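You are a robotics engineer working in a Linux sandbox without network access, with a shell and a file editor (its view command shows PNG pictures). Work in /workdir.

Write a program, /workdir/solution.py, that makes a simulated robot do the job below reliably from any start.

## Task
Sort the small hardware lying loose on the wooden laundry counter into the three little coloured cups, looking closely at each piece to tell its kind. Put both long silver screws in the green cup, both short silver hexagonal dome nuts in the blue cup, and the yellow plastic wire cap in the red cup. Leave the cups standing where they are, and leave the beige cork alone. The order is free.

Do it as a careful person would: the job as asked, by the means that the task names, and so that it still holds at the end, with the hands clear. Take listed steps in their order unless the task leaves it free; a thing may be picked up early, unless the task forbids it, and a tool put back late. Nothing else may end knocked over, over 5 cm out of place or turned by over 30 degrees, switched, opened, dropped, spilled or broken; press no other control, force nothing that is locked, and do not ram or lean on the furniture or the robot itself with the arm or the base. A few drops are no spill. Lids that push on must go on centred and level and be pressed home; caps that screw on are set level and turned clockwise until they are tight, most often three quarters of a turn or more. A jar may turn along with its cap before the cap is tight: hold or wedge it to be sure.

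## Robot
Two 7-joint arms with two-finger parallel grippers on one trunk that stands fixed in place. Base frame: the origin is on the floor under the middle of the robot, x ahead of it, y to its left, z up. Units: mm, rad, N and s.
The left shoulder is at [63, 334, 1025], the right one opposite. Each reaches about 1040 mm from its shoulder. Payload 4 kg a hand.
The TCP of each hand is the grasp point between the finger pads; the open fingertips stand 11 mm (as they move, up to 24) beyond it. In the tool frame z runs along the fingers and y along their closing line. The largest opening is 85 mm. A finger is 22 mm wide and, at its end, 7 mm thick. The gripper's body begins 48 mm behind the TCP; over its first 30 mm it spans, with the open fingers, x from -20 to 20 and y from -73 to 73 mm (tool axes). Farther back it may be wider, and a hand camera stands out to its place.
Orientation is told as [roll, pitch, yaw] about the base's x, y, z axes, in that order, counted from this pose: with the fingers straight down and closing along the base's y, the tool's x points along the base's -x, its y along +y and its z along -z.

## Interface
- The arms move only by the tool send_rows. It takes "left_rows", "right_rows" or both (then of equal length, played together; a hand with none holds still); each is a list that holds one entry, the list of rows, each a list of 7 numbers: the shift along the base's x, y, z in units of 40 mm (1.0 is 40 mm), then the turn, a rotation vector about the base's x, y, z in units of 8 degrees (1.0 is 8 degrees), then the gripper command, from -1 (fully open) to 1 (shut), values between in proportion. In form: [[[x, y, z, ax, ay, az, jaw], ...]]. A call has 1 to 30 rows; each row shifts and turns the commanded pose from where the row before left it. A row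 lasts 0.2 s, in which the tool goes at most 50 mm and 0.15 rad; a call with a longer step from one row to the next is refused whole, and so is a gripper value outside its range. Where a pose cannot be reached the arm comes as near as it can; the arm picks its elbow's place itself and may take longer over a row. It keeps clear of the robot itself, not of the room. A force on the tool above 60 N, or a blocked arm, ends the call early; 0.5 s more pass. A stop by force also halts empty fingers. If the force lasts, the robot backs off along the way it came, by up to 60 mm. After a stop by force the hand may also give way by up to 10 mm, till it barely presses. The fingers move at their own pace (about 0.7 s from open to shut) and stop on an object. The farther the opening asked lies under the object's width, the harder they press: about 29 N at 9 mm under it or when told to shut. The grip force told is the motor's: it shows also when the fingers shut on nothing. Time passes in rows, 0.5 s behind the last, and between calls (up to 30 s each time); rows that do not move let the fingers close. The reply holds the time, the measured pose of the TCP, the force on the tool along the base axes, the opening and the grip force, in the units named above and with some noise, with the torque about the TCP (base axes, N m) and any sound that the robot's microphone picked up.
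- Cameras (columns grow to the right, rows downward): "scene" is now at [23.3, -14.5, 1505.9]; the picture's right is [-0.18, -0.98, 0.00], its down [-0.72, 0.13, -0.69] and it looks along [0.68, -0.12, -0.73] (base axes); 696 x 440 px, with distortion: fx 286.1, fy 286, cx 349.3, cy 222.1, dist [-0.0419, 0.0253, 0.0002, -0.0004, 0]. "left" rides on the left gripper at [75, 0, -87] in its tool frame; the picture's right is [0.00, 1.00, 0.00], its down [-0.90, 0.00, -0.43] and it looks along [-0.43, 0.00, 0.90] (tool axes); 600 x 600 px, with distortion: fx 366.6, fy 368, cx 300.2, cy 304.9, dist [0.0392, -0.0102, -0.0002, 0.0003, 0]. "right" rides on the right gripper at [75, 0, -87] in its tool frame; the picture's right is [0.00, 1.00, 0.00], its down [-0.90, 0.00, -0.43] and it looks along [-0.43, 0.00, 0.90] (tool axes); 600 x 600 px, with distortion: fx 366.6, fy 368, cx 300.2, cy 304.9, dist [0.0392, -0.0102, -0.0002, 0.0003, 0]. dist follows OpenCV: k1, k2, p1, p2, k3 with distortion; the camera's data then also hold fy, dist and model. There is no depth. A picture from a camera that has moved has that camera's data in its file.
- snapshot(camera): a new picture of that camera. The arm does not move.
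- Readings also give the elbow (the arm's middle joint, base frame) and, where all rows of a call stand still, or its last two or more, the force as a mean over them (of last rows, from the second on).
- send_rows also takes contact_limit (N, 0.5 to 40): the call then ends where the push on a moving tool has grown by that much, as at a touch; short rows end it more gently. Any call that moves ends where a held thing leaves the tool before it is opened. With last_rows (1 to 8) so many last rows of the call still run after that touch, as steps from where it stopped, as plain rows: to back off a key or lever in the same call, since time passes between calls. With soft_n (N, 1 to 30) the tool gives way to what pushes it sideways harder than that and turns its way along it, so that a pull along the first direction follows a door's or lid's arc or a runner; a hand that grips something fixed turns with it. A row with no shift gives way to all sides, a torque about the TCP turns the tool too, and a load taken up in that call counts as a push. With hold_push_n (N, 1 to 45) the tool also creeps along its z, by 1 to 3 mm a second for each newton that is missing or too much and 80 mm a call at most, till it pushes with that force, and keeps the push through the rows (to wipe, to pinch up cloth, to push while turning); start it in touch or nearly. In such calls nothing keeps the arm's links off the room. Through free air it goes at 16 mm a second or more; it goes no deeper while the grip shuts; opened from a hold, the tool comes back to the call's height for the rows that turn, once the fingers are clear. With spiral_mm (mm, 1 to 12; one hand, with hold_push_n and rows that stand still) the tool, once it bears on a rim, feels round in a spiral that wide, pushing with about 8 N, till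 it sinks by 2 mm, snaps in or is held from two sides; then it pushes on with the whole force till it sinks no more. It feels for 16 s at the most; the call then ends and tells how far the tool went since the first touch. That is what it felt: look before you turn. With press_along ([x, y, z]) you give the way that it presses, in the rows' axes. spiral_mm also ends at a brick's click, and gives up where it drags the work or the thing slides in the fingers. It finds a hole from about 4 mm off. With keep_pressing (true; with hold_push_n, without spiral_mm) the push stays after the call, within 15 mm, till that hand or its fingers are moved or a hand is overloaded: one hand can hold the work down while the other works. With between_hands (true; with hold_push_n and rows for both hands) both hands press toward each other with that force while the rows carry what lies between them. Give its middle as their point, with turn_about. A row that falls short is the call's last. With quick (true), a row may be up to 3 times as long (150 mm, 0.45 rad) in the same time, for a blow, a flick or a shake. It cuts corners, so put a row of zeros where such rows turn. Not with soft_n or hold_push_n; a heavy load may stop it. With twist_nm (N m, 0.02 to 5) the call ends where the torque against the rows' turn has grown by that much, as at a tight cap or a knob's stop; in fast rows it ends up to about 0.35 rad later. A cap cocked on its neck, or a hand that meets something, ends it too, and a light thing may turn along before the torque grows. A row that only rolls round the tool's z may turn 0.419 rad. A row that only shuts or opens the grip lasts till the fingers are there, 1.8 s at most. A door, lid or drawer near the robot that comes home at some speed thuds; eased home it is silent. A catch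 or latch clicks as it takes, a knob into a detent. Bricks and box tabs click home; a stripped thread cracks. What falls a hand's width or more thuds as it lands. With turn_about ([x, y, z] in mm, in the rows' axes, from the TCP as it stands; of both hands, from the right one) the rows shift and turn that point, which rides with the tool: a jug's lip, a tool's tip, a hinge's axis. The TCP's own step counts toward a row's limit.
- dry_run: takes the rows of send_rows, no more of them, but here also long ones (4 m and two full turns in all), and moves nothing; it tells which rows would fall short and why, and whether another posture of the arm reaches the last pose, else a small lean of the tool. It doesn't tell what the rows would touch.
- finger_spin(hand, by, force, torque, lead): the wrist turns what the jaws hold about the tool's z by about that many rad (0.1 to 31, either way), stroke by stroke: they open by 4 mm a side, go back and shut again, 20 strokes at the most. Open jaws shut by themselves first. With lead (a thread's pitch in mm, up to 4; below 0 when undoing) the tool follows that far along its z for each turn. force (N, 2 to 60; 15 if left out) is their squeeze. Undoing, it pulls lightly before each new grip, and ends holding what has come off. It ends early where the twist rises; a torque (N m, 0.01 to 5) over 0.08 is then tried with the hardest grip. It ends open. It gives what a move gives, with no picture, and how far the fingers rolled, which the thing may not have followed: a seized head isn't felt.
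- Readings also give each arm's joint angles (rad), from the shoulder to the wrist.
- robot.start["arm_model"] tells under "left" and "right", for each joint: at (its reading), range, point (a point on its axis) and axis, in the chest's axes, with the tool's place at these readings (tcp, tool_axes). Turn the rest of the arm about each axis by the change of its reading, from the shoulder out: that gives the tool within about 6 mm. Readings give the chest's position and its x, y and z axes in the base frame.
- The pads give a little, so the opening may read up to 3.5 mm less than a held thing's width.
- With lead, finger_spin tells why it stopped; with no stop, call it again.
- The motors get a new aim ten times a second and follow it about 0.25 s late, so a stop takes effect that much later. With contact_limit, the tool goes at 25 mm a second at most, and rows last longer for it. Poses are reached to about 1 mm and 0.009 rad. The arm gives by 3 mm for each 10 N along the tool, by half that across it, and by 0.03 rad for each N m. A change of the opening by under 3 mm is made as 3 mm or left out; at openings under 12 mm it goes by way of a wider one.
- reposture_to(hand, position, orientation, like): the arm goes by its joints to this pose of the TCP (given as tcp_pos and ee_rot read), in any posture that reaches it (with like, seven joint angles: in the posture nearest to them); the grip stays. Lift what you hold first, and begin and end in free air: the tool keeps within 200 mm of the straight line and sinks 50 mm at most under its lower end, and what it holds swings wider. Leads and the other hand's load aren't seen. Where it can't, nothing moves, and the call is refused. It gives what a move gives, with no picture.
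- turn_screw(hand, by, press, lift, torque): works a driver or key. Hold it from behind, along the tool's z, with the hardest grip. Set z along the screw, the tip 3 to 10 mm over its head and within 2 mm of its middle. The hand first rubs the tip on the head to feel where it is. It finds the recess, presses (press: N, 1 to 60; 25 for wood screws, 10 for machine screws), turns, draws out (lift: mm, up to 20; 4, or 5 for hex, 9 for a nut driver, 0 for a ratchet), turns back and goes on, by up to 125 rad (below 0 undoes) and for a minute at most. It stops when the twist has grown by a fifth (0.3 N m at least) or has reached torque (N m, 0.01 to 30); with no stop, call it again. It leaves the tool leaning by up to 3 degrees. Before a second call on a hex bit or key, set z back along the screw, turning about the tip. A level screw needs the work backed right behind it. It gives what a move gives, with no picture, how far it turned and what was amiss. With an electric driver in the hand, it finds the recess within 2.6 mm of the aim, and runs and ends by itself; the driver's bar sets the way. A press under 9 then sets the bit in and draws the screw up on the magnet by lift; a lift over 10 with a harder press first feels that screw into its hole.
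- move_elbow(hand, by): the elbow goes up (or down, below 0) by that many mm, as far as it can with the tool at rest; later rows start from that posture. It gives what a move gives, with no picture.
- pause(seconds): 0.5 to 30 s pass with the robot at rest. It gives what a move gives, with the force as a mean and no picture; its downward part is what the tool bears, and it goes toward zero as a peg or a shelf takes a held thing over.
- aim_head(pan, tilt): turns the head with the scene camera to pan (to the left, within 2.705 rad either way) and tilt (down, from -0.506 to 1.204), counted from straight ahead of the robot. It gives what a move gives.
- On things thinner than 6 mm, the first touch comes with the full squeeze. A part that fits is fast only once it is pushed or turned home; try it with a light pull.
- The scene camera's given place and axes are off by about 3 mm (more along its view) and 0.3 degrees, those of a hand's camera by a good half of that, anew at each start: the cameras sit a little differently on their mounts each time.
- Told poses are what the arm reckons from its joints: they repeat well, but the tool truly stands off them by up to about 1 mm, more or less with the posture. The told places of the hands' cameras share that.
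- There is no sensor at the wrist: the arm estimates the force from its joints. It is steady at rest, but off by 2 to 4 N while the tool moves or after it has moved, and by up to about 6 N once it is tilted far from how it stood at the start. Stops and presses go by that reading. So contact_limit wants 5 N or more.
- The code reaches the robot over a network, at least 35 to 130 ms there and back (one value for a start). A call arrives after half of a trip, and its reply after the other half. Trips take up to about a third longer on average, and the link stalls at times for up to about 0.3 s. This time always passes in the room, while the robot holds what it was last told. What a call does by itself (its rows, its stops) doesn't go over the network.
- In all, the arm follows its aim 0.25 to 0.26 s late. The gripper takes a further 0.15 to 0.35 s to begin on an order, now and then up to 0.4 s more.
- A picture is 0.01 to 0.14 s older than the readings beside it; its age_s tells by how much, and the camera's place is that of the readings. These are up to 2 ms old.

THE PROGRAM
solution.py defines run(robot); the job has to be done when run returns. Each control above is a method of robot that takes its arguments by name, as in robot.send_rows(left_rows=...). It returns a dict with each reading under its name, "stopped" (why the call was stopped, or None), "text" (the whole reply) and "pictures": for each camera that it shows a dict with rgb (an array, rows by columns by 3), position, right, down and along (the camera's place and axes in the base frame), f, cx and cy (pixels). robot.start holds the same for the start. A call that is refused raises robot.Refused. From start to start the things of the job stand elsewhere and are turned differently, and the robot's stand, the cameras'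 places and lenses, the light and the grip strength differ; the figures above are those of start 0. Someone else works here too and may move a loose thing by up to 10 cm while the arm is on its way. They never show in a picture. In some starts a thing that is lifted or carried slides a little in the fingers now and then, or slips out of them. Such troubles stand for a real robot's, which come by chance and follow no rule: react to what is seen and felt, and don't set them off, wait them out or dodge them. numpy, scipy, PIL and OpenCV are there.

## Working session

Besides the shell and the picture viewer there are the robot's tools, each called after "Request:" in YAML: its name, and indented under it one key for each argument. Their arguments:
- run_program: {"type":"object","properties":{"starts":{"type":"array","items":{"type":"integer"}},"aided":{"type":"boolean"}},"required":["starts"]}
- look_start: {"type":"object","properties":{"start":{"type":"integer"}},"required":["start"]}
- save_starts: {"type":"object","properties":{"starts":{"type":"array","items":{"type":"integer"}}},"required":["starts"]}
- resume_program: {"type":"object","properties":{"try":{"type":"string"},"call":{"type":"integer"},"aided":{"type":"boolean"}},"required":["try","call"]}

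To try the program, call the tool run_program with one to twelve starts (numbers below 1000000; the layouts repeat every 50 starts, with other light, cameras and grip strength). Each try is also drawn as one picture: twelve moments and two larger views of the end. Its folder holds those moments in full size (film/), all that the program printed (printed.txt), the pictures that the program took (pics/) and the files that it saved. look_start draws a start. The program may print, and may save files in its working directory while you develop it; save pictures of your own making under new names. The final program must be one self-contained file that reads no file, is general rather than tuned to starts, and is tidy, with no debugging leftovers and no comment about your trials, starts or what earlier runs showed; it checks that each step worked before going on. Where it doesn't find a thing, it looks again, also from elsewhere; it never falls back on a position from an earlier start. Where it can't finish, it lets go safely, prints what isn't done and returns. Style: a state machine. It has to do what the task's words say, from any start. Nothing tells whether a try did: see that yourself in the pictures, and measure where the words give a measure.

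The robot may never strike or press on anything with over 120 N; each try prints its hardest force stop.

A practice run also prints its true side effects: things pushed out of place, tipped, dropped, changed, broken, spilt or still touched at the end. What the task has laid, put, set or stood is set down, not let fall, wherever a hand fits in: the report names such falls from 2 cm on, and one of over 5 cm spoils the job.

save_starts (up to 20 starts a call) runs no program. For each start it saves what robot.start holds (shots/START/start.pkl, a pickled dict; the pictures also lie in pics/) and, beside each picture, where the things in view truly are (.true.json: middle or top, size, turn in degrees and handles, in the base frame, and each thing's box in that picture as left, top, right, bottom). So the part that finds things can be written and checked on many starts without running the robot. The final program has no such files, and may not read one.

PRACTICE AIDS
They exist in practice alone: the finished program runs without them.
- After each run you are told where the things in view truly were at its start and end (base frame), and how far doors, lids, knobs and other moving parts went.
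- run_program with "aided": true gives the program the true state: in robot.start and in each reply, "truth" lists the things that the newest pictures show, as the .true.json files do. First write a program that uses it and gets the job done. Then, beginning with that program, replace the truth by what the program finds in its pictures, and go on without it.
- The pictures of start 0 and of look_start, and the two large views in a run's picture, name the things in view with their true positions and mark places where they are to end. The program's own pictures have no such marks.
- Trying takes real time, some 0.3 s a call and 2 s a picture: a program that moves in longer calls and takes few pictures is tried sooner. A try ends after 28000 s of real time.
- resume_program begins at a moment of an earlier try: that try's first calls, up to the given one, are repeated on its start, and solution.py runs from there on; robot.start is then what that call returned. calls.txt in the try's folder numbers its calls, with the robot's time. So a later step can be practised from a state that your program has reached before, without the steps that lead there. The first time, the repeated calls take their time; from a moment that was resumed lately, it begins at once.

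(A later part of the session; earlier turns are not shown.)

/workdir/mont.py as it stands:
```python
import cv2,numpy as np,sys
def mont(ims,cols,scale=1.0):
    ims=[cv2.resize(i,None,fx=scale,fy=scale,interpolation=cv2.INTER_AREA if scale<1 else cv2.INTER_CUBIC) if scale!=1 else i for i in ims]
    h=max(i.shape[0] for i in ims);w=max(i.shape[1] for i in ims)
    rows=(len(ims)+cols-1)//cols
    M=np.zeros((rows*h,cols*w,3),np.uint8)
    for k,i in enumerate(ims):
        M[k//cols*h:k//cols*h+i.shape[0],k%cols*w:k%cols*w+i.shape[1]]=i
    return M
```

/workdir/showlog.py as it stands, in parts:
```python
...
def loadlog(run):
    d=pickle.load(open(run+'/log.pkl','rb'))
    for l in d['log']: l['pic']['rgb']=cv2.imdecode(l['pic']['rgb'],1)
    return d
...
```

```bash
cd /workdir && cat src/5_job.py src/9_dev.py
```

```text
class State(Enum):
    PREPARE = auto()
    SURVEY = auto()
    CHOOSE = auto()
    SEARCH = auto()
    RAKE = auto()
    INSPECT_CUP = auto()
    INSPECT_PIECE = auto()
    APPROACH = auto()
    GRASP = auto()
    CARRY = auto()
    RELEASE = auto()
    CONFIRM = auto()
    SET_DOWN = auto()
    RECOVER = auto()
    FINISH = auto()


class Sorter:
    """The state machine. Each state is the method of its name, which returns the next state."""
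    TRIES_PER_PLACE, TRIES, CARRIES, TROUBLES = 5, 30, 4, 30

    def __init__(self, robot):
        self.robot = robot
        self.arms = Arms(robot)
        self.skews = {hand: [] for hand in HANDS}
        self.room = None
        self.unseen = []        # places still to be surveyed
        self.lookouts = []      # places to look at, and from how far aside, while something is missing
        self.strays = []        # what the latest of those views showed close to the cups
        self.tried = []         # places where a piece was gone for
        self.failed = []        # grasp poses that did not end with the piece in the fingers
        self.sorted = {name: 0 for name in KINDS}
        self.troubles = 0
        self.hand = None        # the hand that is over the counter
        self.piece = None       # the piece in work
        self.contents = None    # of its cup, before it goes in
        self.goal = None        # the planned pose of its grasp or release
        self.gripped = None     # the pose in which it was gripped, while it is carried
        self.carries = 0
        self.let_go = False     # whether it was let go inside its cup

    def run(self):
        state = State.PREPARE
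        while state is not State.FINISH:
            try:
                state = getattr(self, state.name.lower())()
            except (Hindered, self.robot.Refused) as trouble:
                print(f"{state.name.lower()}: {trouble}")
                self.troubles += 1
                state = State.RECOVER if self.troubles < self.TROUBLES else State.FINISH
        self.finish()

    # Moving and looking.

    def rise(self):
        """Takes the working hand up to travel height, with its fingers as they are."""
        pose = self.arms.pose(self.hand)
        if pose[2] < TOP + TRAVEL - 5:
            clear = withdrawn(pose, max(TOP + CARRY - pose[2], 0))
            self.arms.move(self.hand, clear, Planner(self.room, self.hand).raised(clear, self.arms.asked[self.hand]))

    def park(self):
        if self.hand:
            self.rise()
            self.arms.send(self.hand, self.arms.rows(self.hand, [GATE[self.hand]], 42))
            self.arms.fold(self.hand)
            self.hand = None

    def travel(self, hand, pose, opening):
        """Brings a hand to a high pose over the counter, with the other one parked."""
        if hand == self.hand:
            self.rise()
            self.arms.move(hand, pose, opening=opening)
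        else:
            self.park()
            self.hand = hand
            self.arms.move(hand, GATE[hand], pose, opening=opening)

    def glance(self, calibrate=False):
        """Takes a picture with the working hand and notes what it shows."""
        picture = self.robot.snapshot(camera=self.hand)["pictures"][self.hand]
        opening, skews = self.arms.opening(self.hand), self.skews[self.hand]
        if calibrate:
            skews.append(finger_skew(View(picture), opening))
        view = HandView(picture, opening, np.median(skews or [np.zeros(2)], axis=0), self.room)
        self.room.absorb(view)
        return view

    def look(self, xy, aside=(0, 0), hand=None):
        """Looks down on a place, with the hand that suits; the given or the working one is preferred."""
        plans = {each: Planner(self.room, each).view(xy, aside) for each in HANDS}
        hand = min(HANDS, key=lambda each: plans[each][1] - 10 * (each == hand) - 1.5 * (each == self.hand))
        if plans[hand][1] > Planner.IMPOSSIBLE:
            raise Hindered(f"no camera reaches over {xy.round()}")
        self.travel(hand, plans[hand][0], WIDE)
        return self.glance()

    def sweep(self, depths, columns):
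        """Places across the counter from right to left, at these depths behind its front edge."""
        ys = np.linspace(self.room.low[1] + 220, self.room.high[1] - 130, columns)
        return [np.array([self.room.low[0] + depth, y])
                for n, y in enumerate(ys) for depth in depths[::(-1) ** n]]

    def plan_search(self, *places):
        """Lines up views of these places from above and all round, and then of the whole counter."""
        places = [*places, *(cup.xy for cup in self.room.named(*CUPS))]
        around = [(xy, 150 * unit(angle)) for xy in places for angle in np.pi / 4 + np.arange(4) * np.pi / 2]
        whole = [(xy, (0, 0)) for xy in self.sweep((40, 210, 400), 5)]
        self.lookouts = [(xy, (0, 0)) for xy in places[:1]] + around[:4] + whole + around[4:]

    # The piece in work.

    @property
    def kind(self):
        return KINDS[self.piece.name]

    def earlier_tries(self, piece):
        return sum(norm(place - piece.xy) < 15 for place in self.tried)

    def underside(self, pose):
        """The outline of the piece's underside, in the frame of the hand that grips it at this pose."""
        ring = unit(np.arange(8) * np.pi / 4) * [self.kind.length / 2, self.kind.width / 2]
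        ring = self.piece.xy + ring @ unit(self.piece.axis + np.array([0, np.pi / 2]))
        return (np.c_[ring, np.full(8, TOP)] - pose[:3]) @ axes(pose)

    def plan_release(self, hand, gripped, opening):
        cup = self.room.cup(self.kind.cup)
        if cup is None:
            return None, np.inf
        return Planner(self.room, hand, cup).release(cup, self.kind, self.underside(gripped), opening, self.contents)

    def plan_grasp(self):
        """The hand and pose that serve best to take the piece and bring it to its cup."""
        bias = self.kind.spacing / 2 * (-1) ** self.sorted[self.piece.name]
        failed = [pose[3] for pose in self.failed if norm(pose[:2] - self.piece.xy) < 20]
        plans = []
        for hand in HANDS:
            pose, cost = Planner(self.room, hand, self.piece).grasp(self.piece, bias, failed)
            if cost < Planner.IMPOSSIBLE:
                onward = self.plan_release(hand, pose, loosened(self.kind.width - 2))[1]
                plans.append((cost + min(onward, HANDOVER) + 0.5 * (hand != self.hand), hand, pose))
                print("   plan", self.piece.name, hand, pose.round(2), round(cost, 1), round(onward, 1))  # DEV
        if not plans:
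            raise Hindered(f"the {self.piece.name} is out of reach")
        return min(plans, key=lambda plan: plan[0])[1:]

    def hover(self, hand, opening):
        """Brings a hand to just above the planned pose."""
        above = withdrawn(self.goal, CARRY)
        self.travel(hand, Planner(self.room, hand).raised(above, opening), opening)
        self.arms.move(hand, above, contact_limit=12)

    def touch_down(self):
        """Lowers the fingers from there till they touch the counter."""
        self.arms.move(self.hand, withdrawn(self.goal, CARRY - 6), withdrawn(self.goal, LOW + 3))
        if self.arms.feel(self.hand, withdrawn(self.goal, 4), 5):
            raise Hindered(f"the fingers met something beside the {self.piece.name}")
        self.arms.feel(self.hand, shifted(self.goal, z=-8), 1.5)
        print("   touch", (self.arms.pose(self.hand) - self.goal).round(2))  # DEV

    def holding(self):
        return self.gripped is not None and self.arms.opening(self.hand) > EMPTY

    def check_hold(self):
        if not self.holding():
            raise Hindered(f"the {self.piece.name} slipped out")

    def carry_to(self, goal, opening):
        """Takes the piece low over the counter, past the other cups and the cork, to above a pose."""
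        points = np.r_[self.underside(self.gripped), finger_corners(opening)]
        here = self.arms.pose(self.hand)
        start, above = at_height([here, goal], points, CARRY)
        shun = [thing for thing in self.room.named(*CUPS, "cork") if thing.name != self.kind.cup]
        self.arms.move(self.hand, start, *Planner(self.room, self.hand).route(start, above, opening, shun), step=30)
        self.check_hold()

    def lay_down(self):
        """Lowers the piece till it touches what is under it, and lets go."""
        here = self.arms.pose(self.hand)
        self.arms.feel(self.hand, shifted(here, z=self.gripped[2] - here[2] - 3), 4)
        self.arms.grip(self.hand, loosened(self.arms.opening(self.hand)))
        self.gripped = None

    # The states.

    def prepare(self):
        """Parks both hands, with their cameras ahead, and finds the counter."""
        for hand in HANDS[::(-1) ** self.troubles]:
            self.arms.fold(hand)
        self.robot.aim_head(pan=-0.15 + 0.3 * np.sin(2 * self.troubles), tilt=0.72)
        self.room = Room(*counter_corners(View(self.robot.snapshot(camera="scene")["pictures"]["scene"])))
        self.unseen = self.sweep((90, 320), 4)
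        self.plan_search()
        return State.SURVEY

    def survey(self):
        """Looks over the whole of the counter that is within reach."""
        while self.unseen:
            self.look(self.unseen.pop(0))
        self.plan_search()
        return State.CHOOSE

    def choose(self):
        """Picks the next loose piece, from left to right; searches on if there is none but should be."""
        if len(self.tried) >= self.TRIES:
            return State.FINISH
        loose = [piece for piece in self.room.named(*KINDS) if self.room.cup(KINDS[piece.name].cup)]
        for pieces in (loose, self.strays if self.undone() else []):
            pieces = [piece for piece in pieces if self.earlier_tries(piece) < self.TRIES_PER_PLACE]
            if pieces:
                self.piece = min(pieces, key=lambda piece: 1000 * self.earlier_tries(piece) - piece.xy[1])
                self.tried.append(self.piece.xy)
                tight = self.piece in self.strays or nearest(self.room.named(*CUPS), self.piece.xy, TIGHT)
                return State.RAKE if tight else State.INSPECT_CUP
        return State.SEARCH if self.undone() and self.lookouts else State.FINISH

    def search(self):
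        self.strays = self.look(*self.lookouts.pop(0)).strays()
        return State.CHOOSE

    def rake(self):
        """Pushes a piece out from under a cup's rim, to where it can be told and gripped."""
        known, self.strays = self.piece, []
        cup = nearest(self.room.named(*CUPS), known.xy, np.inf)
        view = self.look(known.xy, 130 * unit(bearing(known.xy - cup.xy)), self.hand)
        self.room.forget(known)
        self.plan_search(known.xy)
        seen, cup = nearest(view.strays(), known.xy, 25), self.room.cup(cup.name)
        if seen is None or cup is None:
            return State.CHOOSE
        self.room.clear(seen.xy, 26)
        plans = {hand: Planner(self.room, hand, cup).rake(seen, cup) for hand in HANDS}
        hand = min(HANDS, key=lambda each: plans[each][1] - (each == self.hand))
        (self.goal, end), cost = plans[hand]
        print("   rake", hand, seen.xy.round(1), cup.xy.round(1), self.goal.round(2), end[:2].round(), round(cost, 1))  # DEV
        if cost > Planner.RISKY:
            raise Hindered(f"the fingers cannot reach under the {cup.name} cup's rim")
        self.hover(hand, 0)
        self.touch_down()
        start, stroke = shifted(self.arms.pose(hand), z=0.8), end - self.goal
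        self.arms.move(hand, start)
        self.arms.move(hand, start + stroke, start + 0.92 * stroke, step=5, contact_limit=12)
        self.plan_search(end[:2], cup.xy)
        return State.SEARCH

    def inspect_cup(self):
        """Checks where the piece's cup stands and what it holds so far."""
        self.contents = Contents(0, np.zeros(2))
        hand, _ = self.plan_grasp()
        known = self.room.cup(self.kind.cup)
        view = self.look(known.xy, hand=hand)
        cup = view.nearest(known.name, known.xy, 40)
        if cup is None:
            self.room.forget(known)
            self.plan_search(known.xy)
            return State.CHOOSE
        self.contents = view.contents(cup)
        print("   contents", self.contents)  # DEV
        return State.INSPECT_PIECE

    def inspect_piece(self):
        """Looks at the piece from above, past a cup's rim if need be, to tell its kind and how it lies."""
        again = self.earlier_tries(self.piece) - 1
        aside = 50 * min(again, 1) * unit(2.1 * again)
        for cup in self.room.named(*CUPS):
            away = self.piece.xy - cup.xy
            aside = aside + np.clip(10 * (54 - norm(away)), 0, 150) * unit(bearing(away))
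        known = self.piece
        seen = self.look(known.xy, aside, self.hand).nearest(known.name, known.xy, 20)
        if seen is None:
            self.room.forget(known)
            self.plan_search(known.xy)
            return State.CHOOSE
        self.piece = seen
        return State.APPROACH

    def approach(self):
        """Hovers over the piece, checks that it is still there and takes its place from close by."""
        hand, self.goal = self.plan_grasp()
        self.hover(hand, self.kind.opening)
        seen = self.glance(calibrate=True).nearest(self.piece.name, self.piece.xy, 8)
        if self.room.cup(self.kind.cup) is None:
            self.plan_search(self.piece.xy)
            return State.CHOOSE
        if seen is None and self.piece in self.room.things:
            return State.GRASP
        if seen is None or (seen.name == "screw" and abs(wrap(seen.axis - self.piece.axis, np.pi)) > 0.2):
            self.plan_search(self.piece.xy)
            return State.CHOOSE
        print("   refine", (seen.xy - self.piece.xy).round(1), self.skews[hand][-1].round(1))  # DEV
        self.goal[:2] += seen.xy - self.piece.xy
        self.piece = seen
        return State.GRASP

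    def grasp(self):
        """Touches the counter on both sides of the piece, shuts the fingers and lifts."""
        hand, kind = self.hand, self.kind
        self.failed.append(self.goal)
        self.touch_down()
        roll = abs(axes(self.goal)[2, 1])
        if roll > 0.7 * kind.roll:      # sink in stages, or the upper finger passes over the piece
            for opening in (kind.width + 5, kind.width):
                self.arms.grip(hand, opening)
                self.arms.feel(hand, shifted(self.goal, z=-12), 1.5)
                print("   sink", (self.arms.pose(hand) - self.goal).round(2))  # DEV
        pose = shifted(self.arms.pose(hand), z=max(kind.tip_gap - (self.goal[2] - TOP), 0.6 - 5 * roll))
        self.arms.move(hand, pose)
        if not kind.held[0] < self.arms.grip(hand, 0) < kind.held[1]:
            self.arms.grip(hand, kind.opening)
            self.plan_search(self.piece.xy)
            raise Hindered(f"the fingers missed the {self.piece.name}")
        self.failed.pop()
        self.room.forget(self.piece)
        self.gripped, self.carries, self.let_go = pose, 0, False
        self.arms.move(hand, withdrawn(pose, CARRY), step=15)
        self.check_hold()
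        return State.CARRY

    def carry(self):
        """Carries the piece to its cup, and checks where the cup stands now."""
        self.carries += 1
        opening = loosened(self.arms.opening(self.hand))
        self.goal, cost = self.plan_release(self.hand, self.gripped, opening)
        if cost > HANDOVER or self.carries > self.CARRIES:
            return State.SET_DOWN
        known = self.room.cup(self.kind.cup)
        self.carry_to(self.goal, opening)
        view = self.glance()
        seen = view.nearest(known.name, known.xy, 6)
        if seen:
            print("   cup", (seen.xy - known.xy).round(1), round(seen.quality, 2), "cost", round(cost, 1))  # DEV
            self.goal[:2] += seen.xy - known.xy
        elif self.room.cup(known.name) is not known or not view.shows(known):
            self.plan_search(known.xy)
            return State.CARRY
        return State.RELEASE

    def release(self):
        """Sets the piece down inside the cup and lifts the fingers out."""
        hand, cup = self.hand, self.room.cup(self.kind.cup)
        above = np.r_[self.goal[:2], self.arms.pose(hand)[2], self.goal[3:]]
        self.arms.move(hand, above)
        self.arms.feel(hand, self.goal, 5)
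        self.check_hold()
        print("   release", self.goal.round(2), (self.arms.pose(hand) - self.goal).round(2), "load", (carried(self.arms.pose(hand), self.underside(self.gripped)).mean(axis=0) - np.r_[cup.xy, TOP + 4]).round(1))  # DEV
        if self.arms.pose(hand)[2] > self.goal[2] + 8 or not self.glance().shows(cup):
            self.arms.move(hand, above, step=12)
            return State.CARRY
        width = self.arms.opening(hand)
        self.arms.grip(hand, loosened(width))
        self.gripped, self.let_go = None, True
        self.arms.move(hand, above, step=12)
        if not self.glance().nearest(cup.name, cup.xy, 10):     # the cup may hang on the fingers
            self.arms.feel(hand, shifted(self.goal, z=3), 5)
            self.arms.grip(hand, max(width + 1, 12))
            self.arms.move(hand, above, step=12)
        return State.CONFIRM

    def confirm(self):
        """Looks into the cup to see that the piece lies in it."""
        known = self.room.cup(self.kind.cup)
        if known is None:
            return State.CHOOSE
        loose = len(self.room.named(self.piece.name))
        view = self.look(known.xy, hand=self.hand)
        cup = view.nearest(known.name, known.xy, 120)
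        area = view.contents(cup).area if cup else 0
        print("   area", area, "before", self.contents.area)  # DEV
        covered = self.let_go and area > TRACE and len(self.room.named(self.piece.name)) <= loose
        if area > self.contents.area + TRACE or covered:
            self.sorted[self.piece.name] += 1
        elif self.let_go:
            self.plan_search(known.xy)
        return State.CHOOSE

    def set_down(self):
        """Puts the piece on a free place that both hands reach, to be taken anew."""
        opening = loosened(self.arms.opening(self.hand))
        rest = Planner(self.room, self.hand).rest(self.gripped, self.kind.opening)
        self.carry_to(rest, opening)
        self.lay_down()
        self.look(rest[:2], hand=self.hand)
        return State.CHOOSE

    def recover(self):
        """Goes on from wherever a step was hindered."""
        if self.room is None:
            return State.PREPARE
        if self.holding():
            if self.carries <= self.CARRIES:
                return State.CARRY
            self.lay_down()
        if self.gripped is not None:
            self.gripped = None
            place = self.arms.pose(self.hand)[:2]
            self.plan_search(place)
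            loose = len(self.room.named(self.piece.name))
            self.look(place, hand=self.hand)
            return State.CHOOSE if len(self.room.named(self.piece.name)) > loose else State.CONFIRM
        self.park()
        return State.SURVEY if self.unseen else State.CHOOSE

    def undone(self):
        """What is not yet in its cup."""
        return [f"{kind.count - self.sorted[name]} of {kind.count} {name}(s) not in the {kind.cup} cup"
                for name, kind in KINDS.items() if self.sorted[name] < kind.count]

    def finish(self):
        """Lets go of what is still held, takes the hand away and tells how the job stands."""
        try:
            if self.holding():
                self.lay_down()
            self.park()
        except (Hindered, self.robot.Refused) as trouble:
            print(f"The {self.hand} hand could not be parked: {trouble}")
        print("Not done: " + "; ".join(self.undone()) if self.undone() else "All five pieces are in their cups.")


def run(robot):
    Sorter(robot).run()


_DROP, _RIM = 0.6, True


class _Spy:
    def __init__(s, robot):
        s._r = robot; s.start = robot.start; s.Refused = robot.Refused; s.last = robot.start; s.n = 0; s.log = []; s.state = ""; s.T = {}
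    def __getattr__(s, name):
        def call(**kw):
            if name == "send_rows" and s.state == "CARRY" and _DROP:
                if "rng" not in s.__dict__: s.rng = np.random.default_rng(int(s.start["pictures"]["scene"]["rgb"].sum())); s.drops = 0
                key = "left_rows" if "left_rows" in kw else "right_rows"; rows = kw[key][0]
                if len(rows) > 3 and s.drops < 4 and s.rng.random() < _DROP:
                    k = int(s.rng.integers(1, len(rows) - 1)); s.drops += 1
                    if _RIM:
                        R = np.array(rows); left = np.cumsum(R[::-1, :2], axis=0)[::-1] * 40; d = norm(left); want = s.rng.uniform(33, 44)
                        k = max(int(np.sum(d > want)) - 1, 0); part = np.clip((d[k] - want) / (norm(R[k, :2]) * 40 + 1e-6), 0, 1)
                        s._r.send_rows(**{key: [rows[:k] + [(R[k, :6] * part).tolist() + [1]]]}); s.n += 1
                        rows = [[0] * 6 + [0.4]]
                    else:
                        rows = rows[:k - 1] + [row[:6] + [0.4] for row in rows[k - 1:k + 2]]
                    s._r.send_rows(**{key: [rows]}); r = s._r.send_rows(**{key: [[[0] * 6 + [1]]]}); s.n += 2
                    s.last = r; print("INJECTED at", r[key[:-5] + "_tcp_pos"], k, "of", len(kw[key][0]))
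                    return dict(r, stopped="injected drop")
            r = getattr(s._r, name)(**kw); s.n += 1
            if "clock" in r: s.last = r
            if "truth" in r: s.T = r["truth"]
            if name == "snapshot":
                c = kw["camera"]
                s.log.append(dict(n=s.n, cam=c, pic=r["pictures"][c], truth=r.get("truth"), state=s.state,
                                  opening=s.last.get(c + "_gripper_width")))
            if name in ("send_rows", "reposture_to", "move_elbow"):
                h = kw.get("hand") or ("left" if "left_rows" in kw else "right")
                print(f"  #{s.n} {name[:4]} t{r['clock']} {h[0]} {r[h+'_tcp_pos']} w{r[h+'_gripper_width']} F{r[h+'_force']} q{np.round(r[h+'_joint angles'],2).tolist()} el{np.round(r[h+'_elbow']).tolist()}", (r["stopped"] or "")[:110],
                      [l[:150] for l in r["text"].splitlines() if "short" in l or "sound" in l or "heard" in l] or "")
            return r
        return call


def run(robot):
    import pickle
    np.set_printoptions(suppress=True, linewidth=200)
    spy = _Spy(robot)
    job = Sorter(spy)
    def wrapstate(name, f):
        def g():
            spy.state = name
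            print("STATE", name, spy.n, job.piece.name + str(job.piece.xy.round(1)) if job.piece else "")
            return f()
        return g
    for st in State:
        setattr(job, st.name.lower(), wrapstate(st.name, getattr(job, st.name.lower())))
    try:
        job.run()
    finally:
        for l in spy.log:
            l["pic"] = dict(l["pic"], rgb=cv2.imencode(".png", l["pic"]["rgb"])[1])
        pickle.dump(dict(log=spy.log, room=(job.room.low, job.room.high) if job.room else None), open("log.pkl", "wb"))
        print("END" + " " * 3000)
```

```bash
cd /workdir && cat src/3_sight.py
```

```text
def morph(mask, operation, radius):
    disc = cv2.getStructuringElement(cv2.MORPH_ELLIPSE, (2 * radius + 1,) * 2)
    return cv2.morphologyEx(np.uint8(mask), operation, disc) > 0


def grown(mask, radius):
    return morph(mask, cv2.MORPH_DILATE, radius)


def blobs(mask, least, most=np.inf):
    """The connected parts of a mask whose number of cells lies in a range, largest first."""
    _, labels, stats, _ = cv2.connectedComponentsWithStats(np.uint8(mask))
    return [labels == n for n in np.argsort(-stats[:, 4]) if n and least <= stats[n, 4] <= most]


def local_median(values):
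    return cv2.medianBlur(np.uint8(np.clip(values * 80 + 80.5, 0, 255)), 35) / 80 - 1


class Patch:
    """A picture's colours at a grid of places: tint (log R/G, log G/B), light, and what is in view."""

    def __init__(self, places, layers):
        self.places = places
        self.tint = layers[..., :2] - layers[..., 1:3]
        self.light = layers[..., :3].mean(axis=-1)
        self.visible = np.pad(layers[1:-1, 1:-1, 3] > 0.99, 1)

    def coloured(self, colour):
        warm, yellow = self.tint[..., 0], self.tint[..., 1]
        return self.visible & {"green": (warm < -0.1) & (yellow > 0.25),
                               "blue": (warm < -0.15) & (yellow < -0.15),
                               "red": (warm > 0.55) & (warm > 2 * yellow),
                               "brown": (warm > 0.1) & (warm < 0.6) & (yellow > 0.3) & (yellow < 0.9)}[colour]

    def against_wood(self):
        """The tint's depth along that of the usual wood (0 is grey, 1 is wood), and its hue across it."""
        brown = self.coloured("brown")
        usual = np.median(self.tint[brown], axis=0) if brown.any() else np.array([0.3, 0.55])
        return self.tint @ usual / (usual @ usual), self.tint @ unit(bearing(usual) + np.pi / 2)


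class View:
    """A picture, with the means to read it as seen from above."""

    def __init__(self, picture):
        self.picture = picture
        self.eye = np.array(picture["position"], float)
        self.frame = np.array([picture["right"], picture["down"], picture["along"]])
        logs = np.log(cv2.GaussianBlur(picture["rgb"].astype(np.float32), (0, 0), 0.8) + 10)
        self.layers = np.dstack([logs, np.pad(np.ones_like(logs[1:-1, 1:-1, 0]), 1)])

    def pixels(self, rays):
        """The columns and rows of directions given in the camera's own axes."""
        lens = self.picture
        k1, k2 = lens["dist"][:2]
        flat = rays[..., :2] / np.maximum(rays[..., 2:], 1e-3)
        square = np.minimum(np.sum(flat ** 2, axis=-1, keepdims=True), 2.5)
        flat = flat * (1 + k1 * square + k2 * square ** 2)
        return np.float32(flat * [lens["f"], lens["fy"]] + [lens["cx"], lens["cy"]])

    def sample(self, pixels):
        return cv2.remap(self.layers, pixels, None, cv2.INTER_LINEAR, borderMode=cv2.BORDER_REPLICATE)

    def patch(self, places, height):
        """What the picture shows at a grid of places that lie this high over the counter."""
        rays = (places - self.eye[:2]) @ self.frame.T[:2] + (TOP + height - self.eye[2]) * self.frame[:, 2]
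        return Patch(places, self.sample(self.pixels(rays)))

    def lifted(self, xy, height, new_height):
        """The place at a new height that lies on the same ray."""
        drop = self.eye[2] - TOP
        return self.eye[:2] + (xy - self.eye[:2]) * (drop - new_height) / (drop - height)


def counter_corners(view):
    """The front right and back left corners of the wooden top, from the head's camera."""
    patch = view.patch(grid((200, -900), (1300, 600), 4), 0)
    depth, hue = patch.against_wood()
    parts = blobs(morph(patch.visible & (depth > 0.72) & (np.abs(hue) < 0.25), cv2.MORPH_OPEN, 6), 15000)
    if not parts:
        raise Hindered("the counter is not in view")
    x = patch.places[parts[0].sum(axis=1) > 25, 0, 0]
    y = patch.places[0, parts[0].sum(axis=0) > 25, 1]
    front = view.lifted(np.array([x[0], 0]), 0, -TOP_THICKNESS)[0]      # the front face is wood too
    return np.array([front, y[0]]), np.array([x[-1], y[-1]])


def finger_skew(view, opening):
    """How far a hand's camera sits off its told place, judged by where the fingertips appear."""
    half = opening / 2
    edges = [((10.5, half + y, -2.7), (0, -1)) for y in np.linspace(1, 6, 8)]
    edges += [((x, half, -2.7), (-1, 0)) for x in np.linspace(10, -10, 12)]
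    edges += [((10.5, half + 7, z), (1, 0)) for z in np.linspace(-3, -10, 4)]
    skews = grid((-5, -5), (5, 5), 0.2).reshape(-1, 2)
    contrast = np.zeros(len(skews))
    for (point, outward), side in product(edges, (1, -1)):
        ray = (np.array(point) * [1, side, 1] - LENS) @ LENS_AXES.T
        pixels = view.pixels(ray + np.pad(skews, ((0, 0), (0, 1))))[None]
        step = np.float32(outward) * np.float32([1.5 * side, 1.5])
        contrast += (view.sample(pixels + step) - view.sample(pixels - step))[0, :, 0]
    return skews[np.argmax(contrast)]


class HandView(View):
    """A picture from a hand's camera, mapped to 1 mm cells, and the things on the counter that it shows."""
    LEVEL = 4.0     # the map's height over the counter

    def __init__(self, picture, opening, skew, room):
        super().__init__(picture)
        self.eye -= skew @ self.frame[:2]
        self.layers[grown(self.fingers(opening, skew), 6), 3] = 0
        low = np.clip(self.eye[:2] - 280, room.low - 25, room.high - 25)
        high = np.clip(self.eye[:2] + 280, room.low + 25, room.high + 25)
        self.map = self.patch(grid(low, high, 1), self.LEVEL)
        self.top = self.counter(room)
        self.painted = np.any([self.map.coloured(colour) for colour in CUPS], axis=0)
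        depth, hue = self.map.against_wood()
        self.grey = 1 - depth / np.maximum(local_median(np.where(self.painted, 1, depth)), 0.4)
        self.yellow = hue - np.clip(local_median(np.where(self.painted, 0, hue)), -0.1, 0.1)
        self.wood = self.top & (hue > -0.25) & (hue < 0.17) & (depth > 0.4) & (depth < 2.2) & (self.grey < 0.25)
        self.plain = self.wood & (np.abs(hue) < 0.11)       # without the tinges that labels have too
        self.bare = morph(self.plain & (depth > 0.64) & (depth < 1.7), cv2.MORPH_OPEN, 3)
        pale = self.top & (np.abs(depth) < 0.5) & (np.abs(hue) < 0.2) & ~self.painted
        self.lids = sum(blobs(morph(pale, cv2.MORPH_OPEN, 12), 5500), np.zeros_like(pale))
        self.cups = [cup for cup in map(self.cup, CUPS) if cup]
        self.things = self.cups + self.pieces() + self.corks()

    def fingers(self, opening, skew):
        """The pixels that the hand itself covers."""
        half = opening / 2
        tip = np.interp(opening, (35, WIDE), (-2, -15))
        pad = [*product((-11, 11), (half, half + 7), (tip, tip - 38))]
        link = [*product((-11, 10), (half + 4, half + 13), (tip - 13, tip - 42))]
        lever = [*product((-14, 16), (half + 2, half + 20), (tip - 38,)),
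                 *product((-14, 16), (min(half, 12), 66), (-74,))]
        palm = [*product((-20, 16), (0, 70), (-71, -79))]
        covered = np.zeros(self.layers.shape[:2], np.uint8)
        for part, side in product((pad, link, lever, palm), (1, -1)):
            rays = (np.array(part) * [1, side, 1] - LENS) @ LENS_AXES.T + np.r_[skew, 0]
            cv2.fillConvexPoly(covered, cv2.convexHull(np.int32(self.pixels(rays).round())), 1)
        return covered > 0

    def counter(self, room):
        """The cells that show the counter's top, with its front edge taken from this picture."""
        x, y = np.moveaxis(self.map.places, -1, 0)
        between = self.map.visible & (y > room.low[1] + 5) & (y < room.high[1] - 5)
        steps = np.clip(np.gradient(self.map.tint.sum(axis=-1), axis=0), -0.1, 0.1)
        steps = np.sum(steps * between, axis=1) * (np.abs(x[:, 0] - room.low[0]) < 20)
        front = x[np.argmax(steps), 0] if steps.max() > 1.5 else room.low[0] - 5
        return between & (x > front + 2)

    def read(self, mask, places):
        """A mask of this view's cells, looked up at a grid of places."""
        index = np.float32(places - self.map.places[0, 0])[..., ::-1].copy()
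        return cv2.remap(np.uint8(mask), index, None, cv2.INTER_NEAREST) > 0

    def shows_bare(self, xy):
        return self.read(self.wood, grid(xy - 5, xy + 5, 1)).all()

    def nearest(self, name, xy, within):
        return nearest([thing for thing in self.things if thing.name == name], xy, within)

    def shows(self, cup):
        """Whether a cup still covers the place where it stood."""
        ring = cup.xy + (CUP_RADIUS - 6) * unit(np.linspace(0, 2 * np.pi, 90))[None]
        ring = self.lifted(ring, CUP_HEIGHT, self.LEVEL)
        return self.read(self.wood, ring).mean() < 0.08 < self.read(self.map.coloured(cup.name), ring).mean()

    def cup(self, colour):
        """The cup of this colour, fitted to its outline; the quality is the share of that seen."""
        best = None
        for blob in blobs(self.map.coloured(colour), 300)[:3]:
            xy = self.lifted(self.map.places[blob].mean(axis=0), self.LEVEL, CUP_HEIGHT)
            patch = self.patch(grid(xy - 75, xy + 75, 0.5), CUP_HEIGHT)
            shape = morph(morph(patch.coloured(colour), cv2.MORPH_CLOSE, 2), cv2.MORPH_OPEN, 1)
            joined = blobs(shape | (grown(shape, 24) & ~patch.visible), 600)    # the fingers cut it into parts
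            if not joined:
                continue
            shape &= joined[0]
            hull = cv2.fillConvexPoly(np.uint8(shape), cv2.convexHull(cv2.findNonZero(np.uint8(shape))), 1) > 0
            edge = patch.places[shape & grown(~shape, 1) & grown(~hull, 4) & ~grown(~patch.visible, 3)][::3]
            if len(edge) < 30:
                continue
            for span, step, slack in ((30, 2, 3), (3, 0.25, 0.8)):
                tries = grid(xy - span, xy + span, step).reshape(-1, 1, 2)
                off = self.off_cup(edge, tries)
                off -= np.clip(np.median(off, axis=1, keepdims=True), -2, 0.5)      # blur shifts the edge
                chosen = np.argmin(np.minimum(np.abs(off), slack).sum(axis=1))
                xy, fits = tries[chosen, 0], np.abs(off[chosen]) < 1.2
            share = len(np.unique(np.floor(bearing(edge[fits] - xy) / np.pi * 18))) / 36
            inside = patch.visible & (norm(patch.places - xy) < CUP_RADIUS)
            if (fits.mean() > 0.6 and shape[inside].sum() > 0.4 * inside.sum()
                    and share > (best.quality if best else 0.23)):
                best = Thing(colour, xy, quality=share)
        return best

    def off_cup(self, places, xy):
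        """How far places at rim height lie outside the outline of a cup that stands at xy."""
        drop = self.eye[2] - TOP
        heights = np.linspace(0, CUP_HEIGHT, 5)
        radii = np.linspace(CUP_FOOT, CUP_RADIUS, 5) * (drop - CUP_HEIGHT) / (drop - heights)
        return np.min([norm(places - self.lifted(xy, height, CUP_HEIGHT)) - radius
                       for height, radius in zip(heights, radii)], axis=0)

    def contents(self, cup):
        """The area in square mm that things inside a cup take up, and its middle."""
        patch = self.patch(grid(cup.xy - 24, cup.xy + 24, 0.5), 12)
        inside = patch.visible & (norm(patch.places - cup.xy) < 24)
        lining = inside & patch.coloured(cup.name)
        if not lining.any():
            raise Hindered(f"the inside of the {cup.name} cup is not in view")
        own = np.median(patch.tint[lining], axis=0)
        other = (patch.tint @ own / (own @ own) < 0.55) & (patch.light > np.median(patch.light[lining]) + 0.15)
        taken = patch.places[morph(inside & other, cv2.MORPH_OPEN, 1)]
        return Contents(len(taken) / 4, taken.mean(axis=0) - cup.xy if len(taken) else np.zeros(2))

    def surroundings(self):
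        """The cells that are hidden by the fingers or a cup's mouth, and those that a cup's wall covers."""
        hidden, walls = ~self.map.visible, np.zeros_like(self.top)
        rims = self.lifted(self.map.places, self.LEVEL, CUP_HEIGHT)
        for cup in self.cups:
            near = norm(rims - cup.xy) < 2 * CUP_RADIUS
            walls[near] |= self.off_cup(rims[near], cup.xy) < 2.5
            hidden = hidden | (norm(rims - cup.xy) < CUP_RADIUS + 1)
        return hidden, walls

    def pieces(self):
        """The hardware that lies loose and in full view, with wood around it."""
        hidden, walls = self.surroundings()
        ground = self.top & ~hidden & ~grown(self.painted, 1)
        metal = ground & (self.grey > 0.2) & (np.abs(self.yellow) < 0.2)
        plastic = ground & (self.yellow > 0.13)
        found = []
        for mask, tell in ((metal, self.screw_or_nut), (plastic, self.cap)):
            for blob in blobs(morph(morph(mask, cv2.MORPH_CLOSE, 1), cv2.MORPH_OPEN, 1), 55, 900):
                around = grown(blob, 12) & ~grown(blob, 2) & ground & ~walls
                wood = around & self.wood
                if (wood.sum() > max(0.8 * around.sum(), 250) and self.plain[wood].mean() > 0.5
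                        and not hidden[grown(blob, 1)].any() and np.sum(grown(blob, 6) & self.painted & ~walls) < 8
                        and np.percentile(self.map.light[blob], 90) > np.median(self.map.light[wood]) - 0.5):
                    found.append(tell(blob))
        return [piece for piece in found if piece]

    def strays(self):
        """Metal or plastic that lies so close to a cup that its rim, shadow or colour may hide what it is."""
        hidden, walls = self.surroundings()
        marks = ((self.grey > 0.35) | (self.yellow > 0.2)) & self.top & ~hidden & ~walls
        sharp = np.hypot(*np.gradient(self.map.light))
        shapes = [self.spread(blob, 6)
                  for blob in blobs(morph(morph(marks, cv2.MORPH_CLOSE, 1), cv2.MORPH_OPEN, 1), 60, 600)
                  if np.percentile(sharp[blob], 75) > 0.1]
        return [Thing("stray", xy, axis, np.pi * (length > 2.5 * width))
                for xy, axis, length, width in shapes if nearest(self.cups, xy, TIGHT + 10)]

    def spread(self, blob, height):
        """The middle, long direction, length and width of a blob that lies at this height."""
        places = self.lifted(self.map.places[blob], self.LEVEL, height)
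        axis = bearing(np.linalg.eigh(np.cov(places.T))[1][:, 1])
        sides = np.array([unit(axis), unit(axis + np.pi / 2)])
        low, high = np.percentile(places @ sides.T, (1.5, 98.5), axis=0)
        return (low + high) / 2 @ sides, axis, *(high - low + 1)

    def screw_or_nut(self, blob):
        """Tells a long, thin screw from a short nut with facets; finds the screw's head or the nut's flats."""
        if np.percentile(self.grey[blob], 75) < 0.4:
            return None
        xy, axis, length, width = self.spread(blob, 4)
        if 29 < length < 46 and 3.5 < width < 10:
            along, across = ((self.map.places[blob] - xy) @ unit(axis + np.array([0, np.pi / 2])).T).T
            bend = np.polyfit(along / 18, across, 2)[0]
            ahead, behind = (np.ptp(across[side * along > length / 2 - 6]) for side in (1, -1))
            return Thing("screw", xy, axis + np.pi * (behind > ahead), np.pi) if abs(bend) < 1.8 else None
        xy, _, length, width = self.spread(blob, 9)
        patch = self.patch(grid(xy - 12, xy + 12, 0.3), 8)
        radius = norm(patch.places - xy)
        if length > 23 or width < max(7.5, length / 2) or patch.light[radius < 6.5].std() < 0.08:
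            return None
        slopes = [np.gradient(layer) for layer in (patch.light, 2 * patch.tint.sum(axis=-1))]
        slopes = np.concatenate([(x + 1j * y)[np.abs(radius - 8.7) < 2] for x, y in slopes])
        flats = np.sum(np.abs(slopes) ** 1.5 * np.exp(6j * np.angle(slopes)))
        return Thing("nut", xy, np.angle(flats) / 6 + np.pi / 2, np.pi / 3)

    def cap(self, blob):
        """The wire cap; if it looks long it may be lying, and is to be gripped across."""
        xy, axis, length, width = self.spread(blob, 8)
        if 9 < width < 19 and length < 36 and np.percentile(self.yellow[blob], 75) > 0.2:
            return Thing("cap", xy, axis, np.pi * (length > 1.35 * width))
        return None

    def corks(self):
        """The cork, if in view: as brown as the counter, but with a light, sharp, round top."""
        patch = self.patch(self.map.places, CORK_HEIGHT)
        x, y = np.gradient(patch.light - cv2.GaussianBlur(patch.light, (0, 0), 2))
        slopes = (x + 1j * y) / np.sqrt(x ** 2 + y ** 2 + 0.03 ** 2)
        offsets = grid((-12, -12), (12, 12), 1)
        ring = np.exp(-(norm(offsets) - CORK_RADIUS) ** 2 / 0.8)
        ring = -ring / ring.sum() * np.exp(1j * bearing(offsets))
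        score = cv2.filter2D(slopes.real, -1, ring.real) + cv2.filter2D(slopes.imag, -1, ring.imag)
        depth, hue = patch.against_wood()
        score *= morph(patch.visible & (np.abs(hue) < 0.15) & (depth > 0.55), cv2.MORPH_ERODE, 10)
        best = np.unravel_index(np.argmax(score), score.shape)
        return [Thing("cork", patch.places[best], quality=score[best])] if score[best] > 0.47 else []
```

```bash
cd /workdir && ls runs/022_start56; grep -n "" runs/022_start56/printed.txt | sed -n '1,400p' | cut -c1-150 | awk '/#5[0-9] /,/#7[5] /'; cat showlog.py
```

```text
calls.txt
film
film.png
log.pkl
pics
printed.txt
solution.py
57:  #50 repo t102.4 r [310.3, -349.3, 1213.6] w85.2 F[0.9, -0.6, -0.6] q[-0.05, -0.13, 0.03, 1.44, 0.0, 1.83, 0.08] el[7.0, -333.0, 1442.0]  
58:  #51 send t106.5 l [650.1, 46.9, 1069.5] w85.2 F[1.5, 1.6, 1.3] q[0.39, 0.72, -0.31, 0.78, 0.34, 1.45, -0.6] el[319.0, 231.0, 1341.0]  
59:   contents Contents(area=0.0, middle=array([0., 0.]))
60:STATE INSPECT_PIECE 52 cap[595.9  77.5]
61:  #53 send t109.4 l [545.3, 76.8, 1066.9] w85.2 F[1.2, 1.2, 1.5] q[0.33, 0.44, -0.37, 1.28, 0.33, 1.25, -0.73] el[231.0, 278.0, 1406.0]  
62:STATE APPROACH 54 cap[594.3  76.2]
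63:   plan cap left [594.27  76.2  900.    -0.29   0.     0.  ] 0.0 2.0
64:   plan cap right [594.27  76.2  900.     0.76   0.     0.  ] 0.0 2.5
65:  #55 send t114.1 l [594.2, 76.4, 1069.3] w29.1 F[1.1, 0.9, 1.7] q[0.3, 0.76, -0.43, 0.7, 0.29, 1.72, -0.27] el[338.0, 251.0, 1331.0]  
66:  #56 send t118.7 l [594.4, 75.3, 966.8] w29.1 F[1.5, 0.0, 1.0] q[0.26, 0.78, -0.41, 1.02, 0.29, 1.4, -0.33] el[344.0, 260.0, 1327.0]  
67:   refine [-1.9  0.7] [ 1.2 -0.8]
68:STATE GRASP 57 cap[592.4  76.8]
69:  #58 send t120.0 l [592.1, 77.6, 957.1] w29.1 F[1.3, -0.6, 1.0] q[0.26, 0.77, -0.41, 1.05, 0.29, 1.36, -0.33] el[344.0, 262.0, 1328.0]  
70:  #59 send t122.0 l [592.2, 76.6, 928.0] w29.1 F[0.4, 0.9, 1.4] q[0.26, 0.8, -0.4, 1.1, 0.3, 1.3, -0.34] el[350.0, 258.0, 1321.0]  
71:  #60 send t124.1 l [592.2, 76.2, 923.4] w29.7 F[0.6, 0.8, 1.8] q[0.26, 0.8, -0.4, 1.11, 0.3, 1.29, -0.33] el[352.0, 260.0, 1319.0] stopped in row 
72:   touch [-0.25 -0.68 -0.6  -0.   -0.   -0.  ]
73:  #61 send t124.8 l [592.3, 76.3, 926.0] w29.1 F[0.8, 0.5, 0.7] q[0.26, 0.8, -0.4, 1.1, 0.29, 1.29, -0.33] el[352.0, 260.0, 1320.0]  
74:  #62 send t126.0 l [592.4, 76.3, 926.0] w12.9 F[0.8, 0.4, 0.9] q[0.26, 0.8, -0.4, 1.1, 0.29, 1.29, -0.33] el[352.0, 260.0, 1320.0]  
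75:  #63 send t127.2 l [592.4, 76.5, 968.8] w12.9 F[2.0, 0.2, -0.1] q[0.26, 0.77, -0.4, 1.02, 0.28, 1.4, -0.31] el[342.0, 260.0, 1329.0]  
76:STATE CARRY 63 cap[592.4  76.8]
77:INJECTED at [659.8, 56.9, 970.0] 3 of 5
78:carry: injected drop
79:STATE RECOVER 66 cap[592.4  76.8]
80:  #67 send t134.2 l [660.0, 56.6, 1068.5] w0.0 F[0.5, 1.0, 0.5] q[0.36, 0.91, -0.37, 0.39, 0.31, 1.77, -0.13] el[373.0, 219.0, 1284.0]  
81:  #68 send t136.3 l [611.2, 55.2, 1068.2] w85.2 F[1.4, 1.4, 1.9] q[0.39, 0.61, -0.29, 0.99, 0.32, 1.36, -0.65] el[284.0, 245.0, 1371.0]  
82:STATE CHOOSE 69 cap[592.4  76.8]
83:STATE INSPECT_CUP 69 cap[654.7  53. ]
84:   plan cap left [653.55  54.61 900.    -0.93   0.     0.  ] 0.2 2.0
85:   plan cap right [654.74  53.   902.15   1.86   0.1    0.03] 1.1 1.4
86:  #70 send t140.5 l [625.8, -5.5, 1068.6] w85.2 F[0.9, 1.1, 1.8] q[0.49, 0.75, -0.31, 0.74, 0.36, 1.48, -0.7] el[315.0, 201.0, 1334.0]  
87:   contents Contents(area=0.0, middle=array([0., 0.]))
88:STATE INSPECT_PIECE 71 cap[654.7  53. ]
89:  #72 send t142.3 l [603.5, 53.5, 1067.4] w85.2 F[0.9, 1.5, 2.8] q[0.37, 0.6, -0.32, 1.02, 0.33, 1.35, -0.67] el[281.0, 249.0, 1374.0]  
90:STATE APPROACH 73 cap[654.4  53.5]
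91:   plan cap left [654.42  53.46 900.    -1.08   0.     0.  ] 0.2 2.0
92:   plan cap right [654.42  53.46 902.15   1.71   0.1    0.01] 1.0 1.4
93:  #74 send t147.7 l [628.3, 66.2, 1069.5] w29.1 F[1.1, 0.6, 1.5] q[0.34, 0.9, -0.49, 0.42, 0.4, 1.85, 0.55] el[372.0, 227.0, 1288.0]  
94:  #75 send t152.6 l [653.7, 54.3, 966.9] w29.1 F[2.4, 0.3, 1.8] q[0.31, 0.98, -0.48, 0.61, 0.39, 1.6, 0.51] el[392.0, 231.0, 1263.0]  
import pickle,cv2,numpy as np,sys
from mont import mont
def loadlog(run):
    d=pickle.load(open(run+'/log.pkl','rb'))
    for l in d['log']: l['pic']['rgb']=cv2.imdecode(l['pic']['rgb'],1)
    return d
if __name__=='__main__':
    d=loadlog(sys.argv[1]);st=sys.argv[2].split(',');ims=[]
    for l in d['log']:
        if l['state'] in st or str(l['n']) in st:
            im=l['pic']['rgb'][:,:,::-1].copy()
            if len(sys.argv)>3: im=im[130:430,150:450].copy()
            else: im=cv2.resize(im,None,fx=.6,fy=.6,interpolation=cv2.INTER_AREA)
            cv2.putText(im,f"{l['n']} {l['state']}",(3,15),0,0.5,(255,255,255),1);ims.append(im)
    cv2.imwrite('v/a.png',mont(ims,5))
```

```bash
cd /workdir && python3 - <<'P'
from showlog import *
d=loadlog('runs/022_start56')
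for l in d['log']:
    if l['truth'] and 40<l['n']<80:
        T=l['truth']
        print(l['n'],l['state'],[(t.get('name'),t.get('middle') or t.get('top')) for t in T if 'cup' in t.get('name','')] if isinstance(T,list) else T)
P
python3 showlog.py runs/022_start56 52,54,57,69,71; sed -n 50,75p runs/022_start56/calls.txt | cut -c1-220
```

```text
42 RELEASE [('muffin cup', None), ('muffin cup', None), ('muffin cup', None)]
45 RELEASE [('muffin cup', None), ('muffin cup', None), ('muffin cup', None)]
48 CONFIRM [('muffin cup', None), ('muffin cup', None), ('muffin cup', None)]
52 INSPECT_CUP [('muffin cup', None), ('muffin cup', None), ('muffin cup', None)]
54 INSPECT_PIECE [('muffin cup', None), ('muffin cup', None), ('muffin cup', None)]
57 APPROACH [('muffin cup', None), ('muffin cup', None), ('muffin cup', None)]
69 RECOVER [('muffin cup', None), ('muffin cup', None), ('muffin cup', None)]
71 INSPECT_CUP [('muffin cup', None), ('muffin cup', None), ('muffin cup', None)]
73 INSPECT_PIECE [('muffin cup', None), ('muffin cup', None), ('muffin cup', None)]
76 APPROACH [('muffin cup', None), ('muffin cup', None), ('muffin cup', None)]
50 102.4 s reposture_to
51 106.5 s send_rows
52 106.6 s snapshot
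53 109.4 s send_rows
54 109.4 s snapshot
55 114.1 s send_rows
56 118.7 s send_rows
57 118.8 s snapshot
58 120.0 s send_rows
59 122.0 s send_rows
60 124.1 s send_rows
61 124.8 s send_rows
62 126.0 s send_rows
63 127.2 s send_rows
64 129.9 s send_rows
65 131.1 s send_rows
66 132.2 s send_rows
67 134.2 s send_rows
68 136.3 s send_rows
69 136.3 s snapshot
70 140.5 s send_rows
71 140.6 s snapshot
72 142.3 s send_rows
73 142.3 s snapshot
74 147.7 s send_rows
75 152.6 s send_rows
```

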